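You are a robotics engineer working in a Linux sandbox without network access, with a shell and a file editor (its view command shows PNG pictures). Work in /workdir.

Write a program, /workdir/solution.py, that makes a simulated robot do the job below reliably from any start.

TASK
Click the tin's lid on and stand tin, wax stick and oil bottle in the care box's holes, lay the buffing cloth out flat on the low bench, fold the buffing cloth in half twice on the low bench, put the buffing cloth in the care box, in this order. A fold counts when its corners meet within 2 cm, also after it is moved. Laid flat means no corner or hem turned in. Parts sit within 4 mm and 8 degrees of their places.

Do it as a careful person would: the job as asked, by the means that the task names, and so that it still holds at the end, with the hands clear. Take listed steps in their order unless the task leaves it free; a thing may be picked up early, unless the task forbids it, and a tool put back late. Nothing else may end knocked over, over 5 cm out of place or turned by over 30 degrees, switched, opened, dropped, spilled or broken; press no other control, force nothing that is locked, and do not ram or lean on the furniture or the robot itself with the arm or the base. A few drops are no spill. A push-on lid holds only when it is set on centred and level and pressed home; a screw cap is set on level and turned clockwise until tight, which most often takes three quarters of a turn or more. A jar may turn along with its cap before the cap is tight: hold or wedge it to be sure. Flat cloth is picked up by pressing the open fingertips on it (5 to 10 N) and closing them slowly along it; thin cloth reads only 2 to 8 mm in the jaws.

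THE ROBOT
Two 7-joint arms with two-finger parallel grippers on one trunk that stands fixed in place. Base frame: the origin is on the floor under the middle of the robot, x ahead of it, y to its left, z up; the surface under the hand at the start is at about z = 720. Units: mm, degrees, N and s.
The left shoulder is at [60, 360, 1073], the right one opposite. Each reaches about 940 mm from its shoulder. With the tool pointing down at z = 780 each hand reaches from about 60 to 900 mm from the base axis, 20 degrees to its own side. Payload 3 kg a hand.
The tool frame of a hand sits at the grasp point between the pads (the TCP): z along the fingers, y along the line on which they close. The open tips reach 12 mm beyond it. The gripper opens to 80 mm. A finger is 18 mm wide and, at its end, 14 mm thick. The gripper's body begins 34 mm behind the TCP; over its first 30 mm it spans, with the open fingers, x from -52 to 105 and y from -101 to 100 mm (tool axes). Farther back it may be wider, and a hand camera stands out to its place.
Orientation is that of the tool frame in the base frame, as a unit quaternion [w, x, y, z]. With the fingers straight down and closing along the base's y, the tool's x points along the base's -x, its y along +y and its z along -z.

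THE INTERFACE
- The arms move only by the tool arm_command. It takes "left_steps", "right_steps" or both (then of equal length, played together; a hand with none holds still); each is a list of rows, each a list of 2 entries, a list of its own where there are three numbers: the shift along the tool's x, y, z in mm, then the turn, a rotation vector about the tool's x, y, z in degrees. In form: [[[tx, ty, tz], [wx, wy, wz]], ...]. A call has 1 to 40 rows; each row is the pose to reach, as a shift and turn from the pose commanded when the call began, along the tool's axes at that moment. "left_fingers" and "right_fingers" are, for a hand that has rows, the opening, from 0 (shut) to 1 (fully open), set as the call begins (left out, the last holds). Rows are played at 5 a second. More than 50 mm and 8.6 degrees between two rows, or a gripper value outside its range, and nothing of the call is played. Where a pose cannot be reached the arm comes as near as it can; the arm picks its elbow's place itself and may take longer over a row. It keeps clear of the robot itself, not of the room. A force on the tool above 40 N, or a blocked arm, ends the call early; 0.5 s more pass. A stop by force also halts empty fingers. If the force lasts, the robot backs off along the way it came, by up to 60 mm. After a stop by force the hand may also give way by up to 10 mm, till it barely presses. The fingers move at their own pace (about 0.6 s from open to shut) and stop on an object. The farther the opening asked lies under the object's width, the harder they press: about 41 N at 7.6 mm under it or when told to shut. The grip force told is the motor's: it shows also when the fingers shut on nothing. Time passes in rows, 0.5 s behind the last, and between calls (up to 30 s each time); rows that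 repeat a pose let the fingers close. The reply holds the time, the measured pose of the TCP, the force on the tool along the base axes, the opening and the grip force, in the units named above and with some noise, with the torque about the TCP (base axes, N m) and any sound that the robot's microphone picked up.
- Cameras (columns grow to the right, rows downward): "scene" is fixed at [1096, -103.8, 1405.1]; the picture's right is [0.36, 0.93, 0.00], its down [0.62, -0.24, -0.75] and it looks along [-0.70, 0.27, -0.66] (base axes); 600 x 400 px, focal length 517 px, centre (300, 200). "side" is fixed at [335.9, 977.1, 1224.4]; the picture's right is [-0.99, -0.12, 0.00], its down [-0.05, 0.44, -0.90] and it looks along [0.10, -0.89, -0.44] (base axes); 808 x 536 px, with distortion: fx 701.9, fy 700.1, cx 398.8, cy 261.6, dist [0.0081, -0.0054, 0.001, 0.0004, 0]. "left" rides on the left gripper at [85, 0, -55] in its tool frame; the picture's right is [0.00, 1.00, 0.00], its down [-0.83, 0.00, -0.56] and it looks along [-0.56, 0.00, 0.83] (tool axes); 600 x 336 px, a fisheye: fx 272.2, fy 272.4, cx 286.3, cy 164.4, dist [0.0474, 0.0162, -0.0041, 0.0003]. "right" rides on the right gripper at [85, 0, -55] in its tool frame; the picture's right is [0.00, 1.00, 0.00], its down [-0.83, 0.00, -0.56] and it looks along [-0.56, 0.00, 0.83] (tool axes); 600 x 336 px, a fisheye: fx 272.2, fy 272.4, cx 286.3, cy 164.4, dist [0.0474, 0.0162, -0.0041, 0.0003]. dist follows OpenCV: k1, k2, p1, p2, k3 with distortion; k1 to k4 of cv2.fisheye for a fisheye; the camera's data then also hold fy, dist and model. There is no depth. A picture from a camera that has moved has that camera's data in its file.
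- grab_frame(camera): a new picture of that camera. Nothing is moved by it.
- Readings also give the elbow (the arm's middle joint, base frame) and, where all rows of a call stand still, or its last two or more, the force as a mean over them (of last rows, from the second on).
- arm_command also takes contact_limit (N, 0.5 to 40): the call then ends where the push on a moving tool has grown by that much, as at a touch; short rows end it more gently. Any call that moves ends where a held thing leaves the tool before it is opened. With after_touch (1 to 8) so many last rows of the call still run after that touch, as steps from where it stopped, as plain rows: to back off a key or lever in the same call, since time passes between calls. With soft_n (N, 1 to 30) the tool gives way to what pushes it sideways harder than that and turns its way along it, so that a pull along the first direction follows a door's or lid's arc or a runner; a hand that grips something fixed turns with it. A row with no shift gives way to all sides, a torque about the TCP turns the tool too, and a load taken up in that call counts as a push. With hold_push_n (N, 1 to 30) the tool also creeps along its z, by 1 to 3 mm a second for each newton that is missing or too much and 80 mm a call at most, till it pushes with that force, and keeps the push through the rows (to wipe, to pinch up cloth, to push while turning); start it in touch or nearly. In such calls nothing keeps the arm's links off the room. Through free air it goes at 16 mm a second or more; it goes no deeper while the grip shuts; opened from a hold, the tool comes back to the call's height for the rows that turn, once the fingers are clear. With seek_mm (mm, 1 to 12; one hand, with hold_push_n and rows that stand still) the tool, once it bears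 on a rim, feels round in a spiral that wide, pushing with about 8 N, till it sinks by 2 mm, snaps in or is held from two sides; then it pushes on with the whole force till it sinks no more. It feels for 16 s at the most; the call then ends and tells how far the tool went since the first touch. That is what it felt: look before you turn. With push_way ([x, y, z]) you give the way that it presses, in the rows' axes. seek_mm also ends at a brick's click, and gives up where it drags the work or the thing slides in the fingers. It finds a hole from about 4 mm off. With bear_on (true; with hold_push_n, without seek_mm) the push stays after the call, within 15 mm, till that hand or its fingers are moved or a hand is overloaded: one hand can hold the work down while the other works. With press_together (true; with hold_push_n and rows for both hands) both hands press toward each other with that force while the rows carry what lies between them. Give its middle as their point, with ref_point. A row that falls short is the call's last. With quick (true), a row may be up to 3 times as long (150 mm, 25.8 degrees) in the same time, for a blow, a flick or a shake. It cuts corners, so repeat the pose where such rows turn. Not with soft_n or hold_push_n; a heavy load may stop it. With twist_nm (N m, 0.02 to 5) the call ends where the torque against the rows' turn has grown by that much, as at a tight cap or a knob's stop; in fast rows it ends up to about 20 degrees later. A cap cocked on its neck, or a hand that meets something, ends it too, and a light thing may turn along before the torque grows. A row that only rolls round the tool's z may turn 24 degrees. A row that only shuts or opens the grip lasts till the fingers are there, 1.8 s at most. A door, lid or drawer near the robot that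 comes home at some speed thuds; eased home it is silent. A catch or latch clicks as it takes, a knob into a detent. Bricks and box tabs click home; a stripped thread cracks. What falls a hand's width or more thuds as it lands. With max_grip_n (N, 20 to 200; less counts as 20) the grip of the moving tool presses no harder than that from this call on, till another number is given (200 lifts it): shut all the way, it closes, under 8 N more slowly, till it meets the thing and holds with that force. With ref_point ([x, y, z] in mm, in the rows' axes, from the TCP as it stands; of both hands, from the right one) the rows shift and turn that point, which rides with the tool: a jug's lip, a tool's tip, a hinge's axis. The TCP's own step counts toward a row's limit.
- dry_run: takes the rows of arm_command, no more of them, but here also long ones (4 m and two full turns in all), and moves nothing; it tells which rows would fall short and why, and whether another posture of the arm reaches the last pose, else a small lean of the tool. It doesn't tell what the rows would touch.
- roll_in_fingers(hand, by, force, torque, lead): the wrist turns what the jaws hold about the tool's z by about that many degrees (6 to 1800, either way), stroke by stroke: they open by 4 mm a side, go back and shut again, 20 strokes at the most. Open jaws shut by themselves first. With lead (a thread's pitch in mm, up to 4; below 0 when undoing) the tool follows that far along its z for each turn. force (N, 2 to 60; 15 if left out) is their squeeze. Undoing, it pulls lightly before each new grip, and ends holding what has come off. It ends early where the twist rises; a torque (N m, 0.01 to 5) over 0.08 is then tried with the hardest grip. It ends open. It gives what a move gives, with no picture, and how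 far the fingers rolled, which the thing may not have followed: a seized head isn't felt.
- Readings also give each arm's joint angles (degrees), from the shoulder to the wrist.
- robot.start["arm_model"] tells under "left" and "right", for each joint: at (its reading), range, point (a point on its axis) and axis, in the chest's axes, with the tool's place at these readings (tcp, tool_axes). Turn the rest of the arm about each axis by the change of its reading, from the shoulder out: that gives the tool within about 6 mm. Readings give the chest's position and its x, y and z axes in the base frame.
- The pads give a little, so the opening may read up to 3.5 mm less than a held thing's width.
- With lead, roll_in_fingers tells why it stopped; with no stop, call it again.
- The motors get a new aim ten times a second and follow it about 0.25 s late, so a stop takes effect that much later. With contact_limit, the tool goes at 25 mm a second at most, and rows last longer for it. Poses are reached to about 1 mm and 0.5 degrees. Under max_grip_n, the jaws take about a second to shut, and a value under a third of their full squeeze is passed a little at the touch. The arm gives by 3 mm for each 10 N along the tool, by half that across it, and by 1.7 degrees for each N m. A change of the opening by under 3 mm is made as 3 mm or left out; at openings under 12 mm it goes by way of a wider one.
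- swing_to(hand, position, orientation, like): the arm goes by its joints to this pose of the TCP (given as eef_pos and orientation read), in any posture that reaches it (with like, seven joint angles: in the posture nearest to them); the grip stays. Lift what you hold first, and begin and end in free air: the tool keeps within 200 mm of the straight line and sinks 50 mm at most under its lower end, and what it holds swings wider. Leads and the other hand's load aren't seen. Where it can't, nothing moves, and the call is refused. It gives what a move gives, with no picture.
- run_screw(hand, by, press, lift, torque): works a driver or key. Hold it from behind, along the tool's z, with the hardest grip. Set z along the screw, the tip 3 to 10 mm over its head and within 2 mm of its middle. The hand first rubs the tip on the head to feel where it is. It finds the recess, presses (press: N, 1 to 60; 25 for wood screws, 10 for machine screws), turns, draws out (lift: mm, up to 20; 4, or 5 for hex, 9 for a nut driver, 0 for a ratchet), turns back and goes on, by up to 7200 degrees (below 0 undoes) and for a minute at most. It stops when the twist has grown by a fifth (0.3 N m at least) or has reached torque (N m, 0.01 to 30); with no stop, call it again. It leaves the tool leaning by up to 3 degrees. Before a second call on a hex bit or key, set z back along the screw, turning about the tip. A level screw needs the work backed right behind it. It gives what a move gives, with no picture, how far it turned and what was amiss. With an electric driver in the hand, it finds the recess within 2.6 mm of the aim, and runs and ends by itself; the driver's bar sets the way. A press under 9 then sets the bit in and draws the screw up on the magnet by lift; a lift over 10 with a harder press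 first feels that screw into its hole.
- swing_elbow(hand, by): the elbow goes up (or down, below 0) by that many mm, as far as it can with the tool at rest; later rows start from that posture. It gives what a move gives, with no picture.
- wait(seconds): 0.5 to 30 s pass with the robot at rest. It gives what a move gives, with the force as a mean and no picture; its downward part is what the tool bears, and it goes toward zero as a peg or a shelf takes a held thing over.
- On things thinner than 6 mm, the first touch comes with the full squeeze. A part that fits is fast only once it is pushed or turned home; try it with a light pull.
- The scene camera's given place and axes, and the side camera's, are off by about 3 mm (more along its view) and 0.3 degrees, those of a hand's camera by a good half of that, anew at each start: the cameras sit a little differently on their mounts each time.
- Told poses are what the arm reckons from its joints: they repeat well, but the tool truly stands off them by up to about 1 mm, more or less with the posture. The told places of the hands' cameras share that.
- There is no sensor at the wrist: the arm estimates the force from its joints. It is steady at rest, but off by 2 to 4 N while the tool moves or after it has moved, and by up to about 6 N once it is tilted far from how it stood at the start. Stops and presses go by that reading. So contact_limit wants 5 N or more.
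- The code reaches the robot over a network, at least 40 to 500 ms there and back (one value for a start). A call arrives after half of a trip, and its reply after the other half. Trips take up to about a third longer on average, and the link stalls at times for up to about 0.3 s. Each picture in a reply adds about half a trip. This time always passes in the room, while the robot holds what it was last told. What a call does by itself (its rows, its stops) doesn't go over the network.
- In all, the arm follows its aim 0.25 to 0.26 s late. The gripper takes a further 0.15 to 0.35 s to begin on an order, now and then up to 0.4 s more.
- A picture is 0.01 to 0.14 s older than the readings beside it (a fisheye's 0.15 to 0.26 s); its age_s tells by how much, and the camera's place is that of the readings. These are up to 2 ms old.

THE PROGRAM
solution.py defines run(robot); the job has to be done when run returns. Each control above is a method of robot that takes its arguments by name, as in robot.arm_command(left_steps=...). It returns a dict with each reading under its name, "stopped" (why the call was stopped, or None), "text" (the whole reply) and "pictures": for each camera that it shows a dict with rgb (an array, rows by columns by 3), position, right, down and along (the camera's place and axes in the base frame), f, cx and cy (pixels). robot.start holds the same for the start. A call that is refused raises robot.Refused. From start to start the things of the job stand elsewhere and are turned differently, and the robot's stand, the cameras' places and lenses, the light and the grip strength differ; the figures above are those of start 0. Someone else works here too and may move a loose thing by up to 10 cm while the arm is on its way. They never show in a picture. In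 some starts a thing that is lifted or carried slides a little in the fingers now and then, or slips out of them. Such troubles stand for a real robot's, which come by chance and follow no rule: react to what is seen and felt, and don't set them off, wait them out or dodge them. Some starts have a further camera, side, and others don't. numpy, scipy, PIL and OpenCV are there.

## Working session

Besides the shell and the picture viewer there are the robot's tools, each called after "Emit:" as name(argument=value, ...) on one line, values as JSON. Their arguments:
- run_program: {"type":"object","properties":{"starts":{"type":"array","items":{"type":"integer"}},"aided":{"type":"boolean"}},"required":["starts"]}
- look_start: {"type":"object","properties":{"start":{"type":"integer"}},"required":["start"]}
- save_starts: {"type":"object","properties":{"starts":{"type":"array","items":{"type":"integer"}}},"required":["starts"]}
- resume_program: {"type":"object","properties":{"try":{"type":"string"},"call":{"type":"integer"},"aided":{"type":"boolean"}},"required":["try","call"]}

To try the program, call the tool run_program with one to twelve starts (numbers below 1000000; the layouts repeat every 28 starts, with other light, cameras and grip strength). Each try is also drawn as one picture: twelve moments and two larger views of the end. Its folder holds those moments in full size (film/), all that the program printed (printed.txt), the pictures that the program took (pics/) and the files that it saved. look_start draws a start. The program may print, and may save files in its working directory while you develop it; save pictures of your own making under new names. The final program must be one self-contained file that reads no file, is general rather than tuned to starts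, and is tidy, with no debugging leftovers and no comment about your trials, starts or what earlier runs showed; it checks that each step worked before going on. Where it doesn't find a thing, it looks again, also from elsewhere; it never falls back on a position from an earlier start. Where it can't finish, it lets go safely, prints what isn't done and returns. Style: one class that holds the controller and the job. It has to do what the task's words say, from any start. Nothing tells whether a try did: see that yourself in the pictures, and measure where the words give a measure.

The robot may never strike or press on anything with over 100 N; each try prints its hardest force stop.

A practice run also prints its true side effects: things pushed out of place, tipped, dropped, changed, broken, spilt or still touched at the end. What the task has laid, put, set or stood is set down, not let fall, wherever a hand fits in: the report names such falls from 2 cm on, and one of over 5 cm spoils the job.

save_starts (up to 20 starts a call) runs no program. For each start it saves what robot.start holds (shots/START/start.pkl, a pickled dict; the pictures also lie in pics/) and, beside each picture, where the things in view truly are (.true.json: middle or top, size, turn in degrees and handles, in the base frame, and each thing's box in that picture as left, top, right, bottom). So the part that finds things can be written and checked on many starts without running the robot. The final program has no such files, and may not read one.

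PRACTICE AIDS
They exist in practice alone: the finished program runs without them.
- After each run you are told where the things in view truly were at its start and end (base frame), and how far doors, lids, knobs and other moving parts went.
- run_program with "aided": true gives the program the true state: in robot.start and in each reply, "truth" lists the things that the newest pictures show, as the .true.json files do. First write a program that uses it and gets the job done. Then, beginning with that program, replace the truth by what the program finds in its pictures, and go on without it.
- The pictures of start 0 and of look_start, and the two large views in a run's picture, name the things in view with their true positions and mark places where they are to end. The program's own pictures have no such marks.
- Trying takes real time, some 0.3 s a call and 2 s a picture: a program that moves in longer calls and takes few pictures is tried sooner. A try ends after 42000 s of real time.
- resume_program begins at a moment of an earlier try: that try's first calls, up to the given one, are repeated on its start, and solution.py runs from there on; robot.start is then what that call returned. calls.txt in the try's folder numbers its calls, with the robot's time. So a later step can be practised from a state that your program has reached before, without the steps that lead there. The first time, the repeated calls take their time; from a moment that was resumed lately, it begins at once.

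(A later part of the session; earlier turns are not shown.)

```bash
cd /workdir; wc -l src/*.py dev/c3.py; cat src/h_cloth.py
```

```text
   40 src/a_head.py
    4 src/b_colours.py
   56 src/c_geom.py
   54 src/c_geom2.py
  249 src/d_see.py
   67 src/e_sheet.py
  153 src/f_ctl.py
  332 src/g_rigid.py
  350 src/h_cloth.py
   33 src/i_job.py
   37 src/z_dev.py
   41 dev/c3.py
 1416 total

    # ---------------------------------------------------------------- handling the cloth

    def free_edge(self):
        """The y from which on the cloth lies well clear of the board."""
        return max(self.in_box(x, 270, 0)[1] for x in (-135, 135)) + 22

    def see_cloth(self):
        """The outline of the cloth on the bench, from high above."""
        self.unwind('left')
        pictures = []
        for spots in (((20, 440), (110, 360)), ((0, 50), (230, 200), (150, 650))):
            pictures += [self.overlook(self.bench + (x, y, 0), 470) for x, y in spots]
            try:
                return cloth_outline(pictures, self.bench + (130, 350, 0), 600, 2)
            except RuntimeError:
                self.park('right')
        raise RuntimeError('the cloth was not found')

    def holds_cloth(self, hand):
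        return 1 < self.opening(hand) < 25

    @staticmethod
    def reaching(hand, point, side, least=0):
        """A hand at a point with its camera to one side, leaning no more than its reach asks.
        Low down it leans only so that both fingertips stay level."""
        toward = azimuth(point[:2] - SHOULDER[hand]) + (180 if extension(hand, (point, tool(side))) < 400 else 0)
        level = side + 180 if least else toward + wrap(side - toward, 180)
        toward = level + wrap(toward - level) * np.clip((point[2] - 765) / 60, 0, 1)
        for lean in range(least, 25 if point[2] < 765 else 80, 2):
            pose = point, tool(side, lean, toward)
            if (228 if point[2] < RIM else 255) < extension(hand, pose) < 703:
                break
        return pose

    def line(self, right, span, along=90):
        """Both hands with the cloth between them, the left one so far from the right toward an azimuth."""
        return {'right': self.reaching('right', right, along + 180, 18 if span < 200 else 0),
                'left': self.reaching('left', right + span * heading(along), along)}

    def lifted(self, hands, by):
        return {hand: raised(self.aim[hand], by) for hand in hands}

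    def press_on(self, poses, width):
        """Sets the fingertips on the cloth, and presses lightly."""
        self.move({hand: raised(pose, 42) for hand, pose in poses.items()},
                  {hand: raised(pose, 3) for hand, pose in poses.items()}, step=30, fingers=dict.fromkeys(poses, width))
        self.stay(poses, 6, hold_push_n=DEV.press)

    def pinch(self, poses, width):
        """Presses the open fingertips on the cloth and shuts them; gives the hands that then hold nothing."""
        self.press_on(poses, width)
        if self.stay(poses, 2, 0, hold_push_n=DEV.press):
            self.stay(poses, 2, 0, hold_push_n=DEV.press)
        self.move(self.lifted(poses, 18), step=9, fingers=dict.fromkeys(poses, 0))
        return [hand for hand in poses if not self.holds_cloth(hand)]

    def let_go(self, hands, width, press=False):
        """Opens the fingers and lifts them off. If they press meanwhile, they spread the pleat that they held."""
        if press:
            self.stay(hands, 4, hold_push_n=6)
        try:
            self.stay(hands, 2, width)
        except RuntimeError:
            self.move(self.lifted(hands, 8))
            self.stay(hands, 2, width)
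        self.move(self.lifted(hands, 70), step=20)

    def hem_pose(self, hand, hem, along, inset, z, layers=1):
        """A hand's pose on a hem, which is given by the way into the cloth across it, the way along it, and its ends.
        With one end the hand is so far along from that, with two in the middle."""
        inward, onward, ends = hem
        point = np.mean(ends, 0) + along * onward * (len(ends) == 1) + inset * inward
        point[1] = max(point[1], self.free_edge() - 6)
        return self.reaching(hand, at(point, z), azimuth(-inward), 18 if layers > 1 and hand == 'right' else 0)

    def look_at_hems(self, hems, layers=1):
        """Hovers over the hems, and corrects their ends."""
        self.move({hand: raised(self.hem_pose(hand, hem, 25, INSET + 6, BENCH, layers), 108) for hand, hem in hems.items()},
                  rest=2, fingers=dict.fromkeys(hems, 60))
        self.raise_elbows()
        for hand, (inward, onward, ends) in hems.items():
            picture = self.picture(hand)
            for k, end in enumerate(ends):
                ends[k] = corner(cloth_outline([picture], end, 75, 1), azimuth((2 * k - 1) * onward - inward)).point
                if np.linalg.norm(ends[k] - end) > 45:
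                    raise RuntimeError('the cloth is no longer in its place')

    def take_hems(self, hems, layers=1):
        """Pinches hems, closing along them."""
        hems, grips = dict(hems), {}
        for deeper in (0, 4, 8):
            self.look_at_hems(hems, layers)
            for hand, hem in hems.items():
                inset = INSET + deeper + (8 if layers > 1 and hand == 'left' else 0)
                grips[hand] = self.hem_pose(hand, hem, DEV.w / 2 + 8, inset, BENCH + 12 + 2 * layers, layers)
            missed = self.pinch({hand: grips[hand] for hand in hems}, DEV.w)
            for hand in hems if layers > 1 else ():  #D
                self.picture(hand)  #D
            hems = {hand: hems[hand] for hand in missed}
            if not hems:
                return {hand: grip[0] for hand, grip in grips.items()}
            self.let_go(hems, DEV.w)
        raise RuntimeError('the cloth cannot be pinched')

    @staticmethod
    def side_hems(corners):
        across = unit(corners[1] - corners[0] + (corners[2] - corners[3] if len(corners) > 2 else 0))
        onward = np.cross(across, UP)
        return {'right': (across, onward, list(corners[::3])), 'left': (-across, onward, list(corners[1:3]))}

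    def take_sides(self, corners, layers=1):
        """Both hands pinch the cloth's sides: next to the near corners, or in the middle if all four are given.
        Tells how far apart they hold it."""
        grips = self.take_hems(self.side_hems(corners), layers)
        return np.linalg.norm(grips['left'] - grips['right'])

    def lay(self, end, way, hang, span, along=90, travel=None, first=()):
        """Lets the hanging cloth down so that it trails flat behind the hands, which go toward an azimuth till the right
        one is at the given end. They keep it taut: nearly level at first, and steeply at last."""
        legs = []
        for t in np.linspace(1, 0, 7):
            point = end + t * (hang + 15) * UP - t * t * (travel or hang + 45) * heading(way)
            inward = heading(way) * np.sign((SHOULDER['right'] - point[:2]) @ heading(way)[:2])
            reach = np.interp(point[2], (760, 850, 950), (835, 885, 912))
            back = next((d for d in range(0, 400, 3)
                         if np.linalg.norm((point + d * inward)[:2] - SHOULDER['right']) < reach), 0)
            legs.append(self.line(point + back * inward, span, along))
        self.move(*first, legs[0], step=35, rest=1)
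        self.raise_elbows()
        self.move(*legs[1:], step=25)

    def withdraw_right(self):
        position, axes = self.aim['right']
        away = at((430, min(self.bench[1] - 20, position[1])), 1020)
        self.move({'right': self.reaching('right', at(position, max(position[2], 900)), azimuth(axes[:, 0]))},
                  {'right': (away, tool(260))})
        self.unwind('right')

    def drop_cloth(self):
        """Lets what the hands hold of the cloth hang out, lowers it on to the free part of the bench, and lets go."""
        self.stay(SHOULDER, 2)
        holding = [hand for hand in ('right', 'left') if self.holds_cloth(hand)][:1]
        self.move({hand: self.reaching(hand, at(position, max(position[2], 1000)), azimuth(axes[:, 0]))
                   for hand, (position, axes) in self.aim.items()},
                  fingers={hand: 80 for hand in SHOULDER if hand not in holding})
        self.raise_elbows()
        spot = np.array([self.bench[0] - 70, self.free_edge() + 70])
        if holding == ['right']:
            self.move({'left': (at(SHOULDER['left'] + (400, 330), 1150), tool(120))})
            self.move({'right': self.reaching('right', at(spot + (40, 0), 1250), 270)}, rest=1)
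            if DEV.shake:
                top = self.aim['right']
                self.play({'right': [(top[0] + k * np.array([45, 0, 0]), top[1]) for k in (-1, 1, -1, 1, -1, 0, 0, 0)]}, quick=True)
            self.move({'right': self.reaching('right', at(spot + (40, 0), 1000), 270)},
                      {'right': self.reaching('right', at(spot - (30, 30), 790), 270)}, step=35)
        elif holding:
            self.withdraw_right()
            self.move(*({'left': (self.bench + point, tool(90))} for point in ((-40, 450, 520), (60, 500, 60))))
        self.let_go(holding or ['left'], 80)
        self.withdraw_right()

    # ---------------------------------------------------------------- laying the cloth flat

    def hang_heap(self, outline):
        """The left hand takes the heap by its edge and holds it up."""
        poses = []
        if outline[:, 1].min() < self.bench[1] + 200:
            self.park('right')
        middle = outline.mean(0)
        far = outline[np.linalg.norm(outline - middle, axis=1).argmax()]
        mode = DEV.modes[DEV.heaps % len(DEV.modes)]; DEV.heaps += 1; log('    heap mode', mode)
        key = {'side': lambda point: np.linalg.norm(point - middle), 'end': lambda point: -np.linalg.norm(point - middle),
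               'off': lambda point: abs(np.linalg.norm(point - far) - 90)}[mode]
        for end in sorted(outline[::6], key=key):
            near = outline[np.linalg.norm(outline - end, axis=1) < 25]
            tangent = at(np.linalg.svd(near[:, :2] - near[:, :2].mean(0))[2][0], 0)
            inward = unit(middle - end) if mode == 'end' else np.cross(tangent, UP)
            if cv2.pointPolygonTest(outline[:, :2].astype(np.float32), (end + 10 * inward)[:2].tolist(), False) < 0:
                inward = -inward
            point = at(end + 18 * inward, terrain(self.box, end + 18 * inward) + 15)
            x, y, _ = point - self.bench
            if x > -160 and y < 690 and 330 < np.linalg.norm(point[:2] - SHOULDER['left']) < 770:
                poses.append((point, tool(120 + wrap(azimuth(inward) + (90 if mode == 'end' else 0) - 120, 180))))
        pose = next(filter(None, (self.choose('left', None, poses[k:k + 4], 50, poses[k][0][2] - 15)
                                  for k in range(0, len(poses), 4))), None)
        if pose is None:
            raise RuntimeError('the left hand cannot get at the cloth')
        self.move({'left': (at(pose[0], 900), pose[1])})
        if self.pinch({'left': pose}, 40):
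            raise RuntimeError('the heap was missed')
        top = at((480, min(self.bench[1] + 470, 360)), 1400)
        self.move({'left': raised(self.aim['left'], 150)},
                  {'left': (top, tool(90)), 'right': self.facing(at(top, 1080), 80, 370)}, rest=2, fingers={'right': 80})

    @staticmethod
    def facing(point, way, distance):
        """The pose from which the right camera looks level at a point."""
        axes = tool(way + 180, 56, way)
        return point - axes @ (distance * CAMERA_ALONG + CAMERA_AT), axes

    def catch_lowest_corner(self):
        """The right hand takes the lowest tip of the hanging cloth, which is a corner; tells how low it hung."""
        top, picture = self.aim['left'][0], self.picture('right')
        sight = lowest_sight(picture)
        tip = picture['position'] + sight * np.linalg.norm((top - picture['position'])[:2]) / np.linalg.norm(sight[:2])
        lift = np.clip(985 - tip[2], -120, 60)
        self.move({'left': raised(self.aim['left'], lift), 'right': self.facing(tip + lift * UP, 95, 270)}, rest=2)
        tip = tip + lift * UP
        for _ in range(3):
            pictures = [self.look('right', self.facing(tip, way, 270)) for way in (95, 45, 70)]
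            origins, sights = np.array([p['position'] for p in pictures]), np.array([lowest_sight(p) for p in pictures])
            tip, miss = meeting(origins, sights)
            tip[2] = (origins + sights * np.einsum('ij,ij->i', tip - origins, sights)[:, None])[:, 2].min()
            log('    tip', tip.round(), 'miss %.1f' % miss)  #D
            if np.linalg.norm((tip - top)[:2]) > 160 or tip[2] < 900:
                break
            grip, axes = tip + 13 * UP + 3 * heading(80), tool(260, 90, 80)
            self.move({'right': (grip - 110 * heading(80), axes)}, {'right': (grip, axes)}, step=30)
            self.stay(['right'], 3, 0)
            if self.holds_cloth('right'):
                return np.linalg.norm(self.aim['left'][0] - grip)
            self.move({'right': (grip - 130 * heading(80), axes)}, fingers={'right': 80})
        raise RuntimeError('the lowest corner of the cloth was not caught')

    def near_end(self, hang):
        """Where the right hand ends when it lays cloth toward the robot: as far out as its reach allows."""
        y = self.free_edge() + INSET
        farthest = SHOULDER['right'][0] + np.sqrt(max(912 ** 2 - (y - SHOULDER['right'][1]) ** 2, 0))
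        return np.array([np.clip(farthest - hang - 45, self.bench[0] - 125, 420), y, BENCH + 17])

    def take_next_corner(self, length):
        """Lays the cloth down between both hands, so that a second corner points outward, and takes that."""
        span = length - 15
        along = 90 - np.degrees(np.arccos(min(375 / span, 1)))
        self.lay(raised((self.near_end(330), None), 25)[0], 180, 300, span, along, travel=370)
        self.let_go(['left'], 80)
        held = at(self.aim['right'][0], BENCH + 2)
        middle = held + 200 * heading(along) + 200 * heading(along - 90)
        outline = cloth_outline([self.look('left', self.viewpoint(middle, 420, 90, 20))], middle, 300, 2)
        apex = corner(outline, along - 110).point
        log('    apex', apex.round(), 'from held %.0f' % np.linalg.norm(held - apex), 'length %.0f' % length)  #D
        if not 235 < np.linalg.norm(held - apex) < 390:
            raise RuntimeError('no neighbouring corner came out')
        hem = unit(held - apex)
        self.take_hems({'left': (hem, np.cross(hem, UP), [apex])})

    def lay_outward(self, span=None):
        """Stretches the held hem and lets the cloth down away from the robot, so that its free corners lie near."""
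        start = self.near_end(400) + (0, 0, 345)
        self.move(self.lifted(SHOULDER, 90), self.line(start + (60, 0, 0), span or 285), step=35, rest=1)
        if span is None:
            self.move({'left': (self.aim['left'][0] + (0, 55, 0), self.aim['left'][1])}, step=5, contact_limit=5)
            span = self.aim['left'][0][1] - self.aim['right'][0][1] - 10
        log('    span %.0f' % span)  #D
        self.lay(start + (360, 0, -325), 0, 315, span, travel=380)
        self.let_go(list(SHOULDER), 60)

    def lay_inward(self):
        """Lets the cloth down toward the robot, so that it lies flat but for the held hem."""
        hang, span = CLOTH - DEV.w - 8, CLOTH - 2 * INSET + 2
        end = self.near_end(hang)
        self.lay(end + (0, 0, DEV.back), 180, hang - DEV.back, span, first=[self.lifted(SHOULDER, 90)])
        if DEV.back:
            self.move(self.line(end + (DEV.back, 0, 0), span), step=6)
        self.let_go(list(SHOULDER), DEV.w, press=True)

    def smooth(self, corners):
        """Presses on the near corners and draws them out, which pulls the ridges out of the cloth."""
        hems = self.side_hems(corners[:2])
        self.look_at_hems(hems)
        self.press_on({hand: self.hem_pose(hand, hem, 14, 13, BENCH + 14) for hand, hem in hems.items()}, 0)
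        room = min(self.aim[hand][0][0] for hand in SHOULDER) - self.bench[0] + 180
        pull = np.clip(CLOTH + 8 - sides(corners)[1::2].min(), 0, max(room, 10))
        out = (CLOTH - np.linalg.norm(hems['left'][2][0] - hems['right'][2][0])) / 2 + DEV.out
        log('    smooth pull %.0f out %.0f' % (pull, out))  #D
        self.move({hand: (self.aim[hand][0] - pull * onward - out * inward, self.aim[hand][1])
                   for hand, (inward, onward, _) in hems.items()}, step=6, rest=1, hold_push_n=DEV.wipe_n)
        self.move(self.lifted(SHOULDER, 70), step=20)

    def flatten(self):
        """Lays the cloth flat, and gives its corners."""
        last = []
        for _ in range(DEV.rounds):
            outline = self.see_cloth()
            corners, stray = quad(outline)
            log('  sheet area %.2f' % (area(outline) / CLOTH ** 2), sides(corners).round(), 'stray %.0f' % stray, last[-1:], dev_cloth())  #D
            if sides(corners).min() > 336 and stray < 9 or DEV.enough(last, corners):
                return corners
            right, left = corner(outline, 225), corner(outline, 135)
            near = np.linalg.norm(left.point - right.point)
            try:
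                if sides(corners).min() > 290 and stray < 25 and last[-2:] != ['smooth'] * 2:
                    last.append('smooth')
                    self.smooth(corners)
                elif area(outline) > 0.4 * CLOTH ** 2 and 270 < near < 375:
                    last.append('in' if last[-1:] == ['out'] and right.clean and left.clean else 'out')
                    span = self.take_sides([right.point, left.point])
                    self.lay_inward() if last[-1] == 'in' else self.lay_outward(min(span, 322) if near > 325 else None)
                else:
                    last.append('out')
                    self.hang_heap(outline)
                    self.take_next_corner(self.catch_lowest_corner())
                    self.lay_outward()
                self.withdraw_right()
            except RuntimeError as error:
                log('ERROR', error)  #D
                last.append('drop')
                self.drop_cloth()
        raise RuntimeError('the cloth does not come to lie flat')

    # ---------------------------------------------------------------- folding the cloth and putting it in

    def lay_doubled(self, end, way, span, along, first):
        """Lays down cloth that hangs by its middle, and tips the crease over as the fingers open."""
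        self.lay(end, way, (CLOTH - DEV.w) / 2, span, along, first=first)
        if DEV.wipe:
            self.move({hand: (position + 28 * heading(way), axes) for hand, (position, axes) in self.aim.items()},
                      step=7, fingers=dict.fromkeys(SHOULDER, 30))
        self.let_go(list(SHOULDER), 30)
        self.withdraw_right()

    def fold_once(self, corners):
        """Lifts the flat cloth by its middle line, and lays it down doubled, lengthwise away from the robot."""
        span = CLOTH - 2 * INSET + 2
        self.take_sides(corners)
        middle = (self.aim['left'][0] + self.aim['right'][0]) / 2
        along = azimuth(self.aim['left'][0] - self.aim['right'][0])
        first = [self.line(at(middle - span / 2 * heading(a), z), span, a)
                 for a, z in ((along, 830), (along, 935), (60, 935), (30, 935))]
        end = np.array([max(self.bench[0] - 165, 335), self.free_edge() + 18, BENCH + 21])
        self.lay_doubled(end, 270, span, 0, first)

    def fold_again(self, corners):
        """Lifts the halved cloth by its middle, and lays it down with the new crease toward the robot."""
        span = self.take_sides(corners, 2)
        along = azimuth(self.aim['left'][0] - self.aim['right'][0])
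        first = [self.line(at(self.aim['right'][0], z), span, along) for z in (830, 935)]
        self.lay_doubled(np.array([390, self.free_edge() + INSET + 5, BENCH + 25]), 180, span, 90, first)

    def put_in_box(self, corners):
        """Takes the folded cloth next to its crease, and lets it down flat into the box."""
        span = self.take_sides(corners[:2], 4)
        hang, along = CLOTH / 2 - DEV.w - 8, azimuth(self.box.axes[:, 1])
        end = self.in_box(-57, -41 - span / 2, FLOOR + 24)
        first = [self.line(at(self.aim['right'][0] + (x, 0, 0), z), span) for x, z in ((50, 830), (80, 1005))]
        first.append(self.line(at(end + 150 * self.box.axes[:, 0], 1005), span, along))
        self.lay(end, along + 90, hang, span, along, travel=150, first=first)
        self.let_go(list(SHOULDER), DEV.w, press=True)
        self.park('right')
```

```bash
cd /workdir; cat dev/c3.py; cat src/z_dev.py; cat src/a_head.py
```

```text
def closeups(job, middle, name):
    log('  ==', name)
    for side, slant in ((90, 0),):
        pose = job.viewpoint(at(middle, BENCH), 260, side, slant)
        if at_ease('left', pose): job.look('left', pose)

def orient(corners, stray, name):
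    log('  ', name, sides(corners).round(), 'stray %.0f' % stray, dev_cloth())
    return corners

def run(robot):
    import os, re
    m = re.search(r'start(\d+)', os.getcwd()); v = int(m.group(1)) if m else int(os.environ.get('V', 0))
    k = STARTS.index(v) if v in STARTS else v
    DEV.w = 40; DEV.press = 8; DEV.wipe = k % 2; DEV.rounds = 9; DEV.back = (0, 12)[k // 2 % 2]
    DEV.out = (3, 8)[k // 4 % 2]; DEV.wipe_n = (8, 5, 5)[k // 4 % 3]; DEV.shake = k % 2
    DEV.modes = (['side', 'off'], ['off', 'side'], ['end', 'side', 'off'])[k % 3]; DEV.heaps = 0
    log('variant', {k: x for k, x in vars(DEV).items() if k not in ('truth', 't', 'n')})
    def enough(last, corners):
        if job.reading['clock'] > LIMIT: raise TimeoutError('time')
        return last[-2:] == ['smooth'] * 2 and sides(corners).min() > 315
    DEV.enough = enough
    job = CareBoxJob(robot)
    job.take_stock()
    DEV.cloth = 1
    try:
        corners = job.flatten()
        log('  == flat')
        job.fold_once(corners)
        corners = orient(*quad(job.see_cloth()), 'folded')
        closeups(job, corners.mean(0), 'halved')
        job.fold_again(corners)
        corners = orient(*quad(job.see_cloth()), 'folded twice')
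        closeups(job, corners.mean(0), 'quartered')
        job.put_in_box(corners)
        job.overlook(job.in_box(20, -40, FLOOR), 250, 180); log('  == boxed', dev_cloth())
    except Exception as e:
        log('FATAL', traceback.format_exc()[-400:])
STARTS = [112, 113, 117, 118, 120, 121, 122, 123, 125, 126, 129, 133]
LIMIT = 300


import pickle, time, traceback
DEV = SimpleNamespace(n=0, truth=None, t=time.time())
TRUE = {'open tin': 'polish tin', 'tin': 'polish tin', 'lid': 'polish lid', 'stick': 'wax stick', 'bottle': 'oil bottle', 'cloth': 'buffing cloth', 'box': 'care box'}
def log(*a):
    with open('log.txt', 'a') as f: print(*a, file=f)
def true(name):
    for t in DEV.truth or []:
        if t['name'] == TRUE[name] and 'centre' in t: return t
def dev_call(job, paths, first, options):
    DEV.n += 1; r = job.reading; DEV.truth = r.get('truth')
    known = ('eef_pos', 'orientation', 'force', 'torque', 'opening', 'angles', 'elbow', 'chest', 'clock', 'text', 'pictures', 'truth', 'stopped', 'joints allow', 'stops so far')
    extra = {k: v for k, v in r.items() if not any(w in k for w in known)}
    for h, p in paths.items():
        pm, rm = job.pose(h); g = p[first:first + 40][-1]
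        log(f'  #{DEV.n} {h[0]} t={r["clock"]} rt={time.time()-DEV.t:.0f} n={len(p)} {",".join(k[:6] for k in options)} at {pm.round()} err {(pm-g[0]).round(1)} {angle_between(rm, g[1]):.1f} F {np.round(r[h+"_contact_force"])} op {r[h+"_opening"]} J {np.round(r[h+"_joint angles"]).astype(int).tolist()} {r["stopped"] or ""} {extra or ""}')
def dev_dry(job, hand, poses, reply):
    DEV.n += 1
    bad = [v for k, v in reply.items() if 'fall short' in k]
    if bad: log(f'  #{DEV.n} dry {hand} {poses[-1][0].round()} side {twist(hand, *poses[-1])[1]:.0f} FAIL', str(bad)[:140])
def dev_picture(job, hand, picture, reply):
    DEV.n += 1; DEV.truth = reply.get('truth')
    import inspect
    note = [f.function for f in inspect.stack()[2:5] if f.function not in ('look', '<listcomp>')][0]
    log(f'  #{DEV.n} picture {hand} {note}', ' '.join(f"{k[0]}{np.array(true(k)['centre']).astype(int).tolist()}/{true(k)['tilt']}" for k in ('tin', 'lid', 'stick', 'bottle') if true(k)) if not getattr(DEV, 'cloth', 0) else '')
    if getattr(DEV, 'cloth', 0) and true('cloth'): t = true('cloth'); log('     cloth', np.array(t['own_corners']).astype(int).tolist(), 'top', t['top_z'], 'open', t['lies_open'])
    pickle.dump({'pic': picture, 'truth': DEV.truth, 'white': job.white[hand], 'load': job.load and dict(vars(job.load)), 'last': {k: v for k, v in job.reading.items() if k not in ('pictures', 'text', 'arm_model')}}, open(f'p{DEV.n:03d}_{note}.pkl', 'wb'))
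def dev_thing(job, name, pose, note):
    t = true(name)
    if pose is None: return log('   ', note, name, 'None')
    log('   ', note, name, pose.middle.round(1), 'tilt %.0f az %.0f match %.2f' % (tilt(pose), azimuth(pose.axes[:, 2 if tilt(pose) > 1 else 0]), pose.match), t and f"err {(pose.middle - t['centre']).round(1)} true tilt {t['tilt']}")
def dev_cloth():
    t = true('cloth')
    if not t: return ''
    K = np.array(t['own_corners'], float)
    return 'TRUE open %.2f top %.0f sides %s diag %s z %s' % (t['lies_open'], t['top_z'], sides(K).round().astype(int).tolist(), np.linalg.norm(K[:2] - K[2:], axis=1).round().astype(int).tolist(), (K[:, 2] - 720).astype(int).tolist())
"""Packs a wood care box: lid on the tin; tin, wax stick and oil bottle into their holes;
the buffing cloth laid flat, folded twice and put in. Units: mm, degrees, N; base frame."""
from functools import lru_cache
from types import SimpleNamespace

import cv2
import numpy as np
from scipy.optimize import minimize
from scipy.spatial.transform import Rotation

UP = np.array([0.0, 0.0, 1.0])
SHOULDER = {'left': np.array([60.0, 360.0]), 'right': np.array([60.0, -360.0])}
CAMERA_AT = np.array([85.0, 0.0, -55.0])
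CAMERA_ALONG = np.array([-0.5616, 0.0, 0.8275])

# Heights of the bench, the board and the parts of the box.
BENCH, BOARD, FLOOR, INSERT, RIM = 720.0, 737.0, 743.0, 761.0, 777.0

# Holes in the box's own frame: x, y and half the width.
HOLES = {'tin': (-65.5, 116.0, 27.8), 'stick': (9.8, 116.0, 11.3), 'bottle': (72.0, 116.0, 19.4)}

# Outlines from the middle of the foot to the middle of the top: radius, height and colour up to there.
PROFILES = {
    'lid': [(27.5, 0, 'green'), (27.5, 11, 'green'), (0, 12, 'green')],
    'bottle': [(18, 0, 'glass'), (18, 18, 'glass'), (18, 53, 'grey'), (18, 65, 'glass'), (15, 72, 'glass'),
               (9.5, 77, 'glass'), (9.5, 92, 'cap'), (0, 92, 'cap')],
    'open tin': [(26, 0, 'mirror'), (26, 3, 'grey'), (26, 22, 'green'), (26, 34, 'grey'), (24, 34, 'grey'),
                 (0, 34, 'polish')],
    'tin': [(26, 0, 'mirror'), (26, 3, 'grey'), (26, 22, 'green'), (26, 26, 'grey'), (27.5, 26, 'green'),
            (27.5, 37, 'green'), (0, 38, 'green')],
    'stick': [(10, 0, 'wax'), (10, 23, 'wax'), (10, 50, 'grey'), (10, 57, 'wax'), (7.5, 62, 'wax'), (0, 62, 'wax')],
}
TELLTALES = {'lid': ('green',), 'bottle': ('glass',), 'open tin': ('polish', 'green'), 'tin': ('green',),
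             'stick': ('wax',)}

# How high over a thing's foot the grasp point goes.
GRIP_HEIGHT = {'lid': 15, 'bottle': 65, 'open tin': 26, 'tin': 41, 'stick': 54}

# Side of the square cloth, and how far inside a hem the middle of a pinching finger goes.
CLOTH, INSET = 350.0, 14.0
```

```bash
cd /workdir; sed -i 's/elif area(outline) > 0.4 \* CLOTH \*\* 2 and 270 < near < 375:/elif area(outline) > (0.3 if last[-1:] == ["out"] else 0.4) * CLOTH ** 2 and 270 < near < 375:/' src/h_cloth.py; dev/build.sh dev/c3.py; python -c "import ast;ast.parse(open('solution.py').read())"; cat src/f_ctl.py src/e_sheet.py src/i_job.py
```

```text
class CareBoxJob:
    """The controller of both arms, and the job."""

    def __init__(self, robot):
        self.robot = robot
        self.reading = robot.start
        self.aim = {hand: self.pose(hand) for hand in SHOULDER}
        self.white = {hand: bench_tint(robot.start['pictures'][hand]) for hand in SHOULDER}
        self.camera_error = {hand: np.zeros(2) for hand in SHOULDER}
        self.box = None
        self.bench = None
        self.things = {}
        self.load = None
        self.sounds = ''
        self.lid_on = False

    # ---------------------------------------------------------------- arms and cameras

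    def pose(self, hand):
        w, x, y, z = self.reading[hand + '_orientation']
        return np.array(self.reading[hand + '_eef_pos'], float), Rotation.from_quat([x, y, z, w]).as_matrix()

    def opening(self, hand):
        return self.reading[hand + '_opening']

    def rows(self, hand, path):
        position, axes = self.aim[hand]
        return [[((p - position) @ axes).tolist(), Rotation.from_matrix(axes.T @ a).as_rotvec(degrees=True).tolist()]
                for p, a in path]

    def play(self, paths, fingers=None, **options):
        """Plays a list of poses for each hand; tells whether a touch ended it. Any other stop is an error."""
        feeling = 'contact_limit' in options or 'hold_push_n' in options
        for first in range(0, len(next(iter(paths.values()))), 40):
            call = {hand + '_steps': self.rows(hand, path[first:first + 40]) for hand, path in paths.items()}
            call.update({hand + '_fingers': width / 80 for hand, width in (fingers or {}).items()})
            self.reading = self.robot.arm_command(**call, **options)
            self.sounds += str(self.reading.get('heard') or '')
            stopped, short = self.reading['stopped'], any('out of reach' in key for key in self.reading)
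            dev_call(self, paths, first, options)  #D
            for hand, path in paths.items():
                (position, axes), (goal, goal_axes) = self.pose(hand), path[first:first + 40][-1]
                if stopped or feeling or np.linalg.norm(position - goal) > 2:
                    self.aim[hand] = position, axes
                else:
                    self.aim[hand] = goal, goal_axes
            if stopped and 'left the tool' in stopped:
                self.load = None
            elif stopped and feeling:
                return True
            if stopped or short:
                raise RuntimeError(stopped or 'an arm fell short')
        return False

    def move(self, *legs, step=45, pace=8, rest=0, fingers=None, **options):
        """Goes straight through the legs, each of which gives a pose for one hand or both."""
        paths = {hand: [self.aim[hand]] for leg in legs for hand in leg}
        for leg in legs:
            ends = {hand: leg.get(hand, path[-1]) for hand, path in paths.items()}
            count = max(rows_needed(hand, paths[hand][-1], end, step, pace) for hand, end in ends.items())
            for hand, end in ends.items():
                paths[hand] += between(hand, paths[hand][-1], end, count)
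        return self.play({hand: path[1:] + path[-1:] * rest for hand, path in paths.items()}, fingers, **options)

    def stay(self, hands, rows, width=None, **options):
        fingers = None if width is None else {hand: width for hand in hands}
        return self.play({hand: [self.aim[hand]] * rows for hand in hands}, fingers, **options)

    def settle(self, hand, pose, **options):
        """Moves to a pose in free air and takes out what the arm misses it by."""
        self.move({hand: pose}, rest=2, **options)
        if np.linalg.norm(self.pose(hand)[0] - pose[0]) > 0.4:
            self.aim[hand] = self.pose(hand)
            self.move({hand: pose}, rest=1)

    def swing(self, hand, pose):
        """Goes through free air to a pose, and arrives with the elbow up."""
        reach = azimuth(pose[0][:2] - SHOULDER[hand])
        roll = twist(hand, *pose)[1] - 180 - reach
        sign = 1 if hand == 'right' else -1
        x, y, z, w = Rotation.from_matrix(pose[1]).as_quat().tolist()
        self.reading = self.robot.swing_to(hand=hand, position=pose[0].tolist(), orientation=[w, x, y, z],
                                           like=[float(sign * reach), 20, 0, 110, 0, 60, float(-sign * roll)])
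        dev_call(self, {hand: [pose]}, 0, {'swing': 1})  #D
        self.aim[hand] = self.pose(hand)
        if self.reading['stopped']:
            raise RuntimeError(self.reading['stopped'])

    def can_follow(self, hand, poses):
        if not all(at_ease(hand, pose) for pose in poses):
            return False
        path = [self.aim[hand]]
        for pose in poses:
            path += between(hand, path[-1], pose, min(rows_needed(hand, path[-1], pose, 200, 40), 39 // len(poses)))
        reply = self.robot.dry_run(**{hand + '_steps': self.rows(hand, path[1:])})
        dev_dry(self, hand, poses, reply)  #D
        return not any('fall short' in key for key in reply)

    def picture(self, hand):
        reply = self.robot.grab_frame(camera=hand)
        picture = dict(reply['pictures'][hand])
        across, down = self.camera_error[hand]
        picture['position'] = picture['position'] + across * picture['right'] + down * picture['down']
        dev_picture(self, hand, picture, reply)  #D
        return prepare(picture, self.white[hand], self.pose(hand), self.opening(hand))

    @staticmethod
    def viewpoint(target, distance, side=180, slant=0):
        """The pose from which a hand's camera looks at a point from above, or by a slant from its own side."""
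        axes = tool(side, 34 - slant)
        return target - axes @ (distance * CAMERA_ALONG + CAMERA_AT), axes

    def look(self, hand, pose):
        self.move({hand: pose}, rest=2, fingers=None if self.load else {hand: 80})
        return self.picture(hand)

    def overlook(self, target, distance, side=90):
        """A picture of a point by the left camera, from as nearly above as the arm allows."""
        poses = [self.viewpoint(target, distance, side, slant) for slant in range(0, 60, 5)]
        return self.look('left', next((pose for pose in poses if extension('left', pose) < 680), poses[-1]))

    def rise(self, hand, z):
        position, axes = self.aim[hand]
        if position[2] < z - 1:
            away = position[:2] - SHOULDER[hand]
            clear = SHOULDER[hand] + unit(away) * np.clip(np.linalg.norm(away), 400, 720)
            self.move({hand: (at(position, min(z, max(position[2], 830))), axes)}, {hand: (at(clear, z), axes)})

    def park(self, hand):
        place = at(SHOULDER[hand] + (440, 0), 1100)
        if np.linalg.norm(self.aim[hand][0] - place) > 10:
            self.rise(hand, 950)
            self.swing(hand, (place, tool(180)))

    def unwind(self, hand):
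        """Brings an arm whose elbow has wandered back into a plain posture."""
        joints = self.reading[hand + '_joint angles']
        if max(abs(joints[2]), abs(joints[4])) > 25:
            self.rise(hand, 950)
            position, axes = self.aim[hand]
            away = SHOULDER[hand] + 540 * unit(position[:2] - SHOULDER[hand])
            self.swing(hand, (at(away, 1000), tool(150 if hand == 'left' else 260)))

    def raise_elbows(self):
        """Lifts an elbow that has wandered sideways, with the tool at rest."""
        for hand in SHOULDER:
            joints = self.reading[hand + '_joint angles']
            if joints[1] > 12 and abs(joints[2]) > 30:
                self.reading = self.robot.swing_elbow(hand=hand, by=200)
                dev_call(self, {hand: [self.aim[hand]]}, 0, {'elbow': 1})  #D
                self.aim[hand] = self.pose(hand)


def largest_patch(mask):
    """The pixels (column, row) round the largest patch of a mask."""
    mask = cv2.morphologyEx(mask.astype(np.uint8), cv2.MORPH_OPEN, np.ones((3, 3), np.uint8))
    contours = cv2.findContours(mask, cv2.RETR_EXTERNAL, cv2.CHAIN_APPROX_NONE)[0]
    contour = max(contours, key=cv2.contourArea, default=None)
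    if contour is None or cv2.contourArea(contour) < 300:
        raise RuntimeError('the cloth is not to be seen')
    return contour[:, 0]


def cloth_outline(pictures, middle, reach, step, z=BENCH + 2):
    """The outline of the cloth on a level plane, within some reach of a point."""
    plane = grid(middle[:2] - reach, middle[:2] + reach, z, step)
    votes = sum(sample(evidence(picture, 'cloth'), project(picture, plane)) for picture in pictures)
    columns, rows = largest_patch(votes > 0).T
    return plane[rows, columns]


def area(outline):
    return cv2.contourArea(outline[:, :2].astype(np.float32))


def corner(outline, toward):
    """The point of an outline that sticks out most toward an azimuth, and whether it is a clean right angle."""
    around = np.roll(outline, -np.argmax(outline @ heading(toward)), 0)
    tip, hems, offsets = around[0], [], []
    for side in (around, around[::-1]):
        distance = np.linalg.norm(side - tip, axis=1)
        points = side[np.argmax(distance > 10):np.argmax(distance > 55)]
        if len(points) < 5:
            return SimpleNamespace(point=tip, clean=False)
        hem = unit(points[-3:].mean(0) - points[:3].mean(0))
        hems.append(hem)
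        offsets.append(abs(np.cross(points - tip, hem)[:, 2]).max())
    log('    corner', tip[:2].round(), 'angle %.0f' % np.degrees(np.arccos(hems[0] @ hems[1])), np.round(offsets, 1))  #D
    return SimpleNamespace(point=tip, clean=abs(hems[0] @ hems[1]) < 0.3 and max(offsets) < 7)


def quad(outline):
    """The four corners of a sheet (near right, near left, far left, far right), and how far its hems stray."""
    yaw = wrap(cv2.minAreaRect(outline[:, :2].astype(np.float32))[2], 90)
    corners = np.array([outline[np.argmax(outline @ heading(yaw + side))] for side in (225, 135, 45, 315)])
    polygon = corners[:, :2].astype(np.float32)
    return corners, max(abs(cv2.pointPolygonTest(polygon, (float(x), float(y)), True)) for x, y, _ in outline[::3])


def sides(corners):
    """Lengths of the near, left, far and right sides."""
    return np.linalg.norm(np.roll(corners, -1, 0) - corners, axis=1)


def lowest_sight(picture):
    """The line of sight to the lowest tip of the hanging cloth."""
    pixels = largest_patch(evidence(picture, 'cloth') > 0)
    matrix = np.array([[picture['f'], 0, picture['cx']], [0, picture['fy'], picture['cy']], [0, 0, 1]])
    flat = cv2.fisheye.undistortPoints(pixels[None].astype(float), matrix, np.array(picture['dist'], float))[0]
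    sights = flat @ np.array([picture['right'], picture['down']]) + picture['along']
    return unit(sights[np.argmin(sights[:, 2] / np.hypot(sights[:, 0], sights[:, 1]))])


def meeting(origins, sights):
    """The point nearest to some lines, and how far it is off them."""
    across = np.eye(3) - np.einsum('ij,ik->ijk', sights, sights)
    point = np.linalg.solve(across.sum(0), np.einsum('ijk,ik->j', across, origins))
    return point, np.linalg.norm(np.einsum('ijk,ik->ij', across, point - origins), axis=1).max()

    # ---------------------------------------------------------------- the job

    def take_stock(self):
        """Looks where the box stands, and if that is news, where the things are."""
        if self.find_box():
            names = ['tin'] if self.lid_on else ['lid', 'open tin']
            self.survey([name for name in names + ['stick', 'bottle'] if not (self.load and self.load.name == name)
                         and not (name in self.things and self.in_hole(name, self.things[name]))])

    def recover(self):
        """After a step with the small things has failed: sets down what is still held, and frees the hands."""
        self.stay(SHOULDER, 3)
        if self.load and self.opening(self.load.hand) < 8:
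            self.load = None
        for hand in SHOULDER:
            holds = self.load and self.load.hand == hand
            self.move({hand: raised(self.aim[hand], max(900 - self.aim[hand][0][2], 0))},
                      fingers=None if holds else {hand: 80})
        if self.load and self.load.hand == 'right':
            self.put_aside()
        self.take_stock()
        if self.load:
            self.put_aside()

    def persist(self, step, *arguments, tries=4):
        for _ in range(tries - 1):
            try:
                return step(*arguments)
            except RuntimeError as error:
                log('ERROR', error)  #D
                self.recover()
        return step(*arguments)
```

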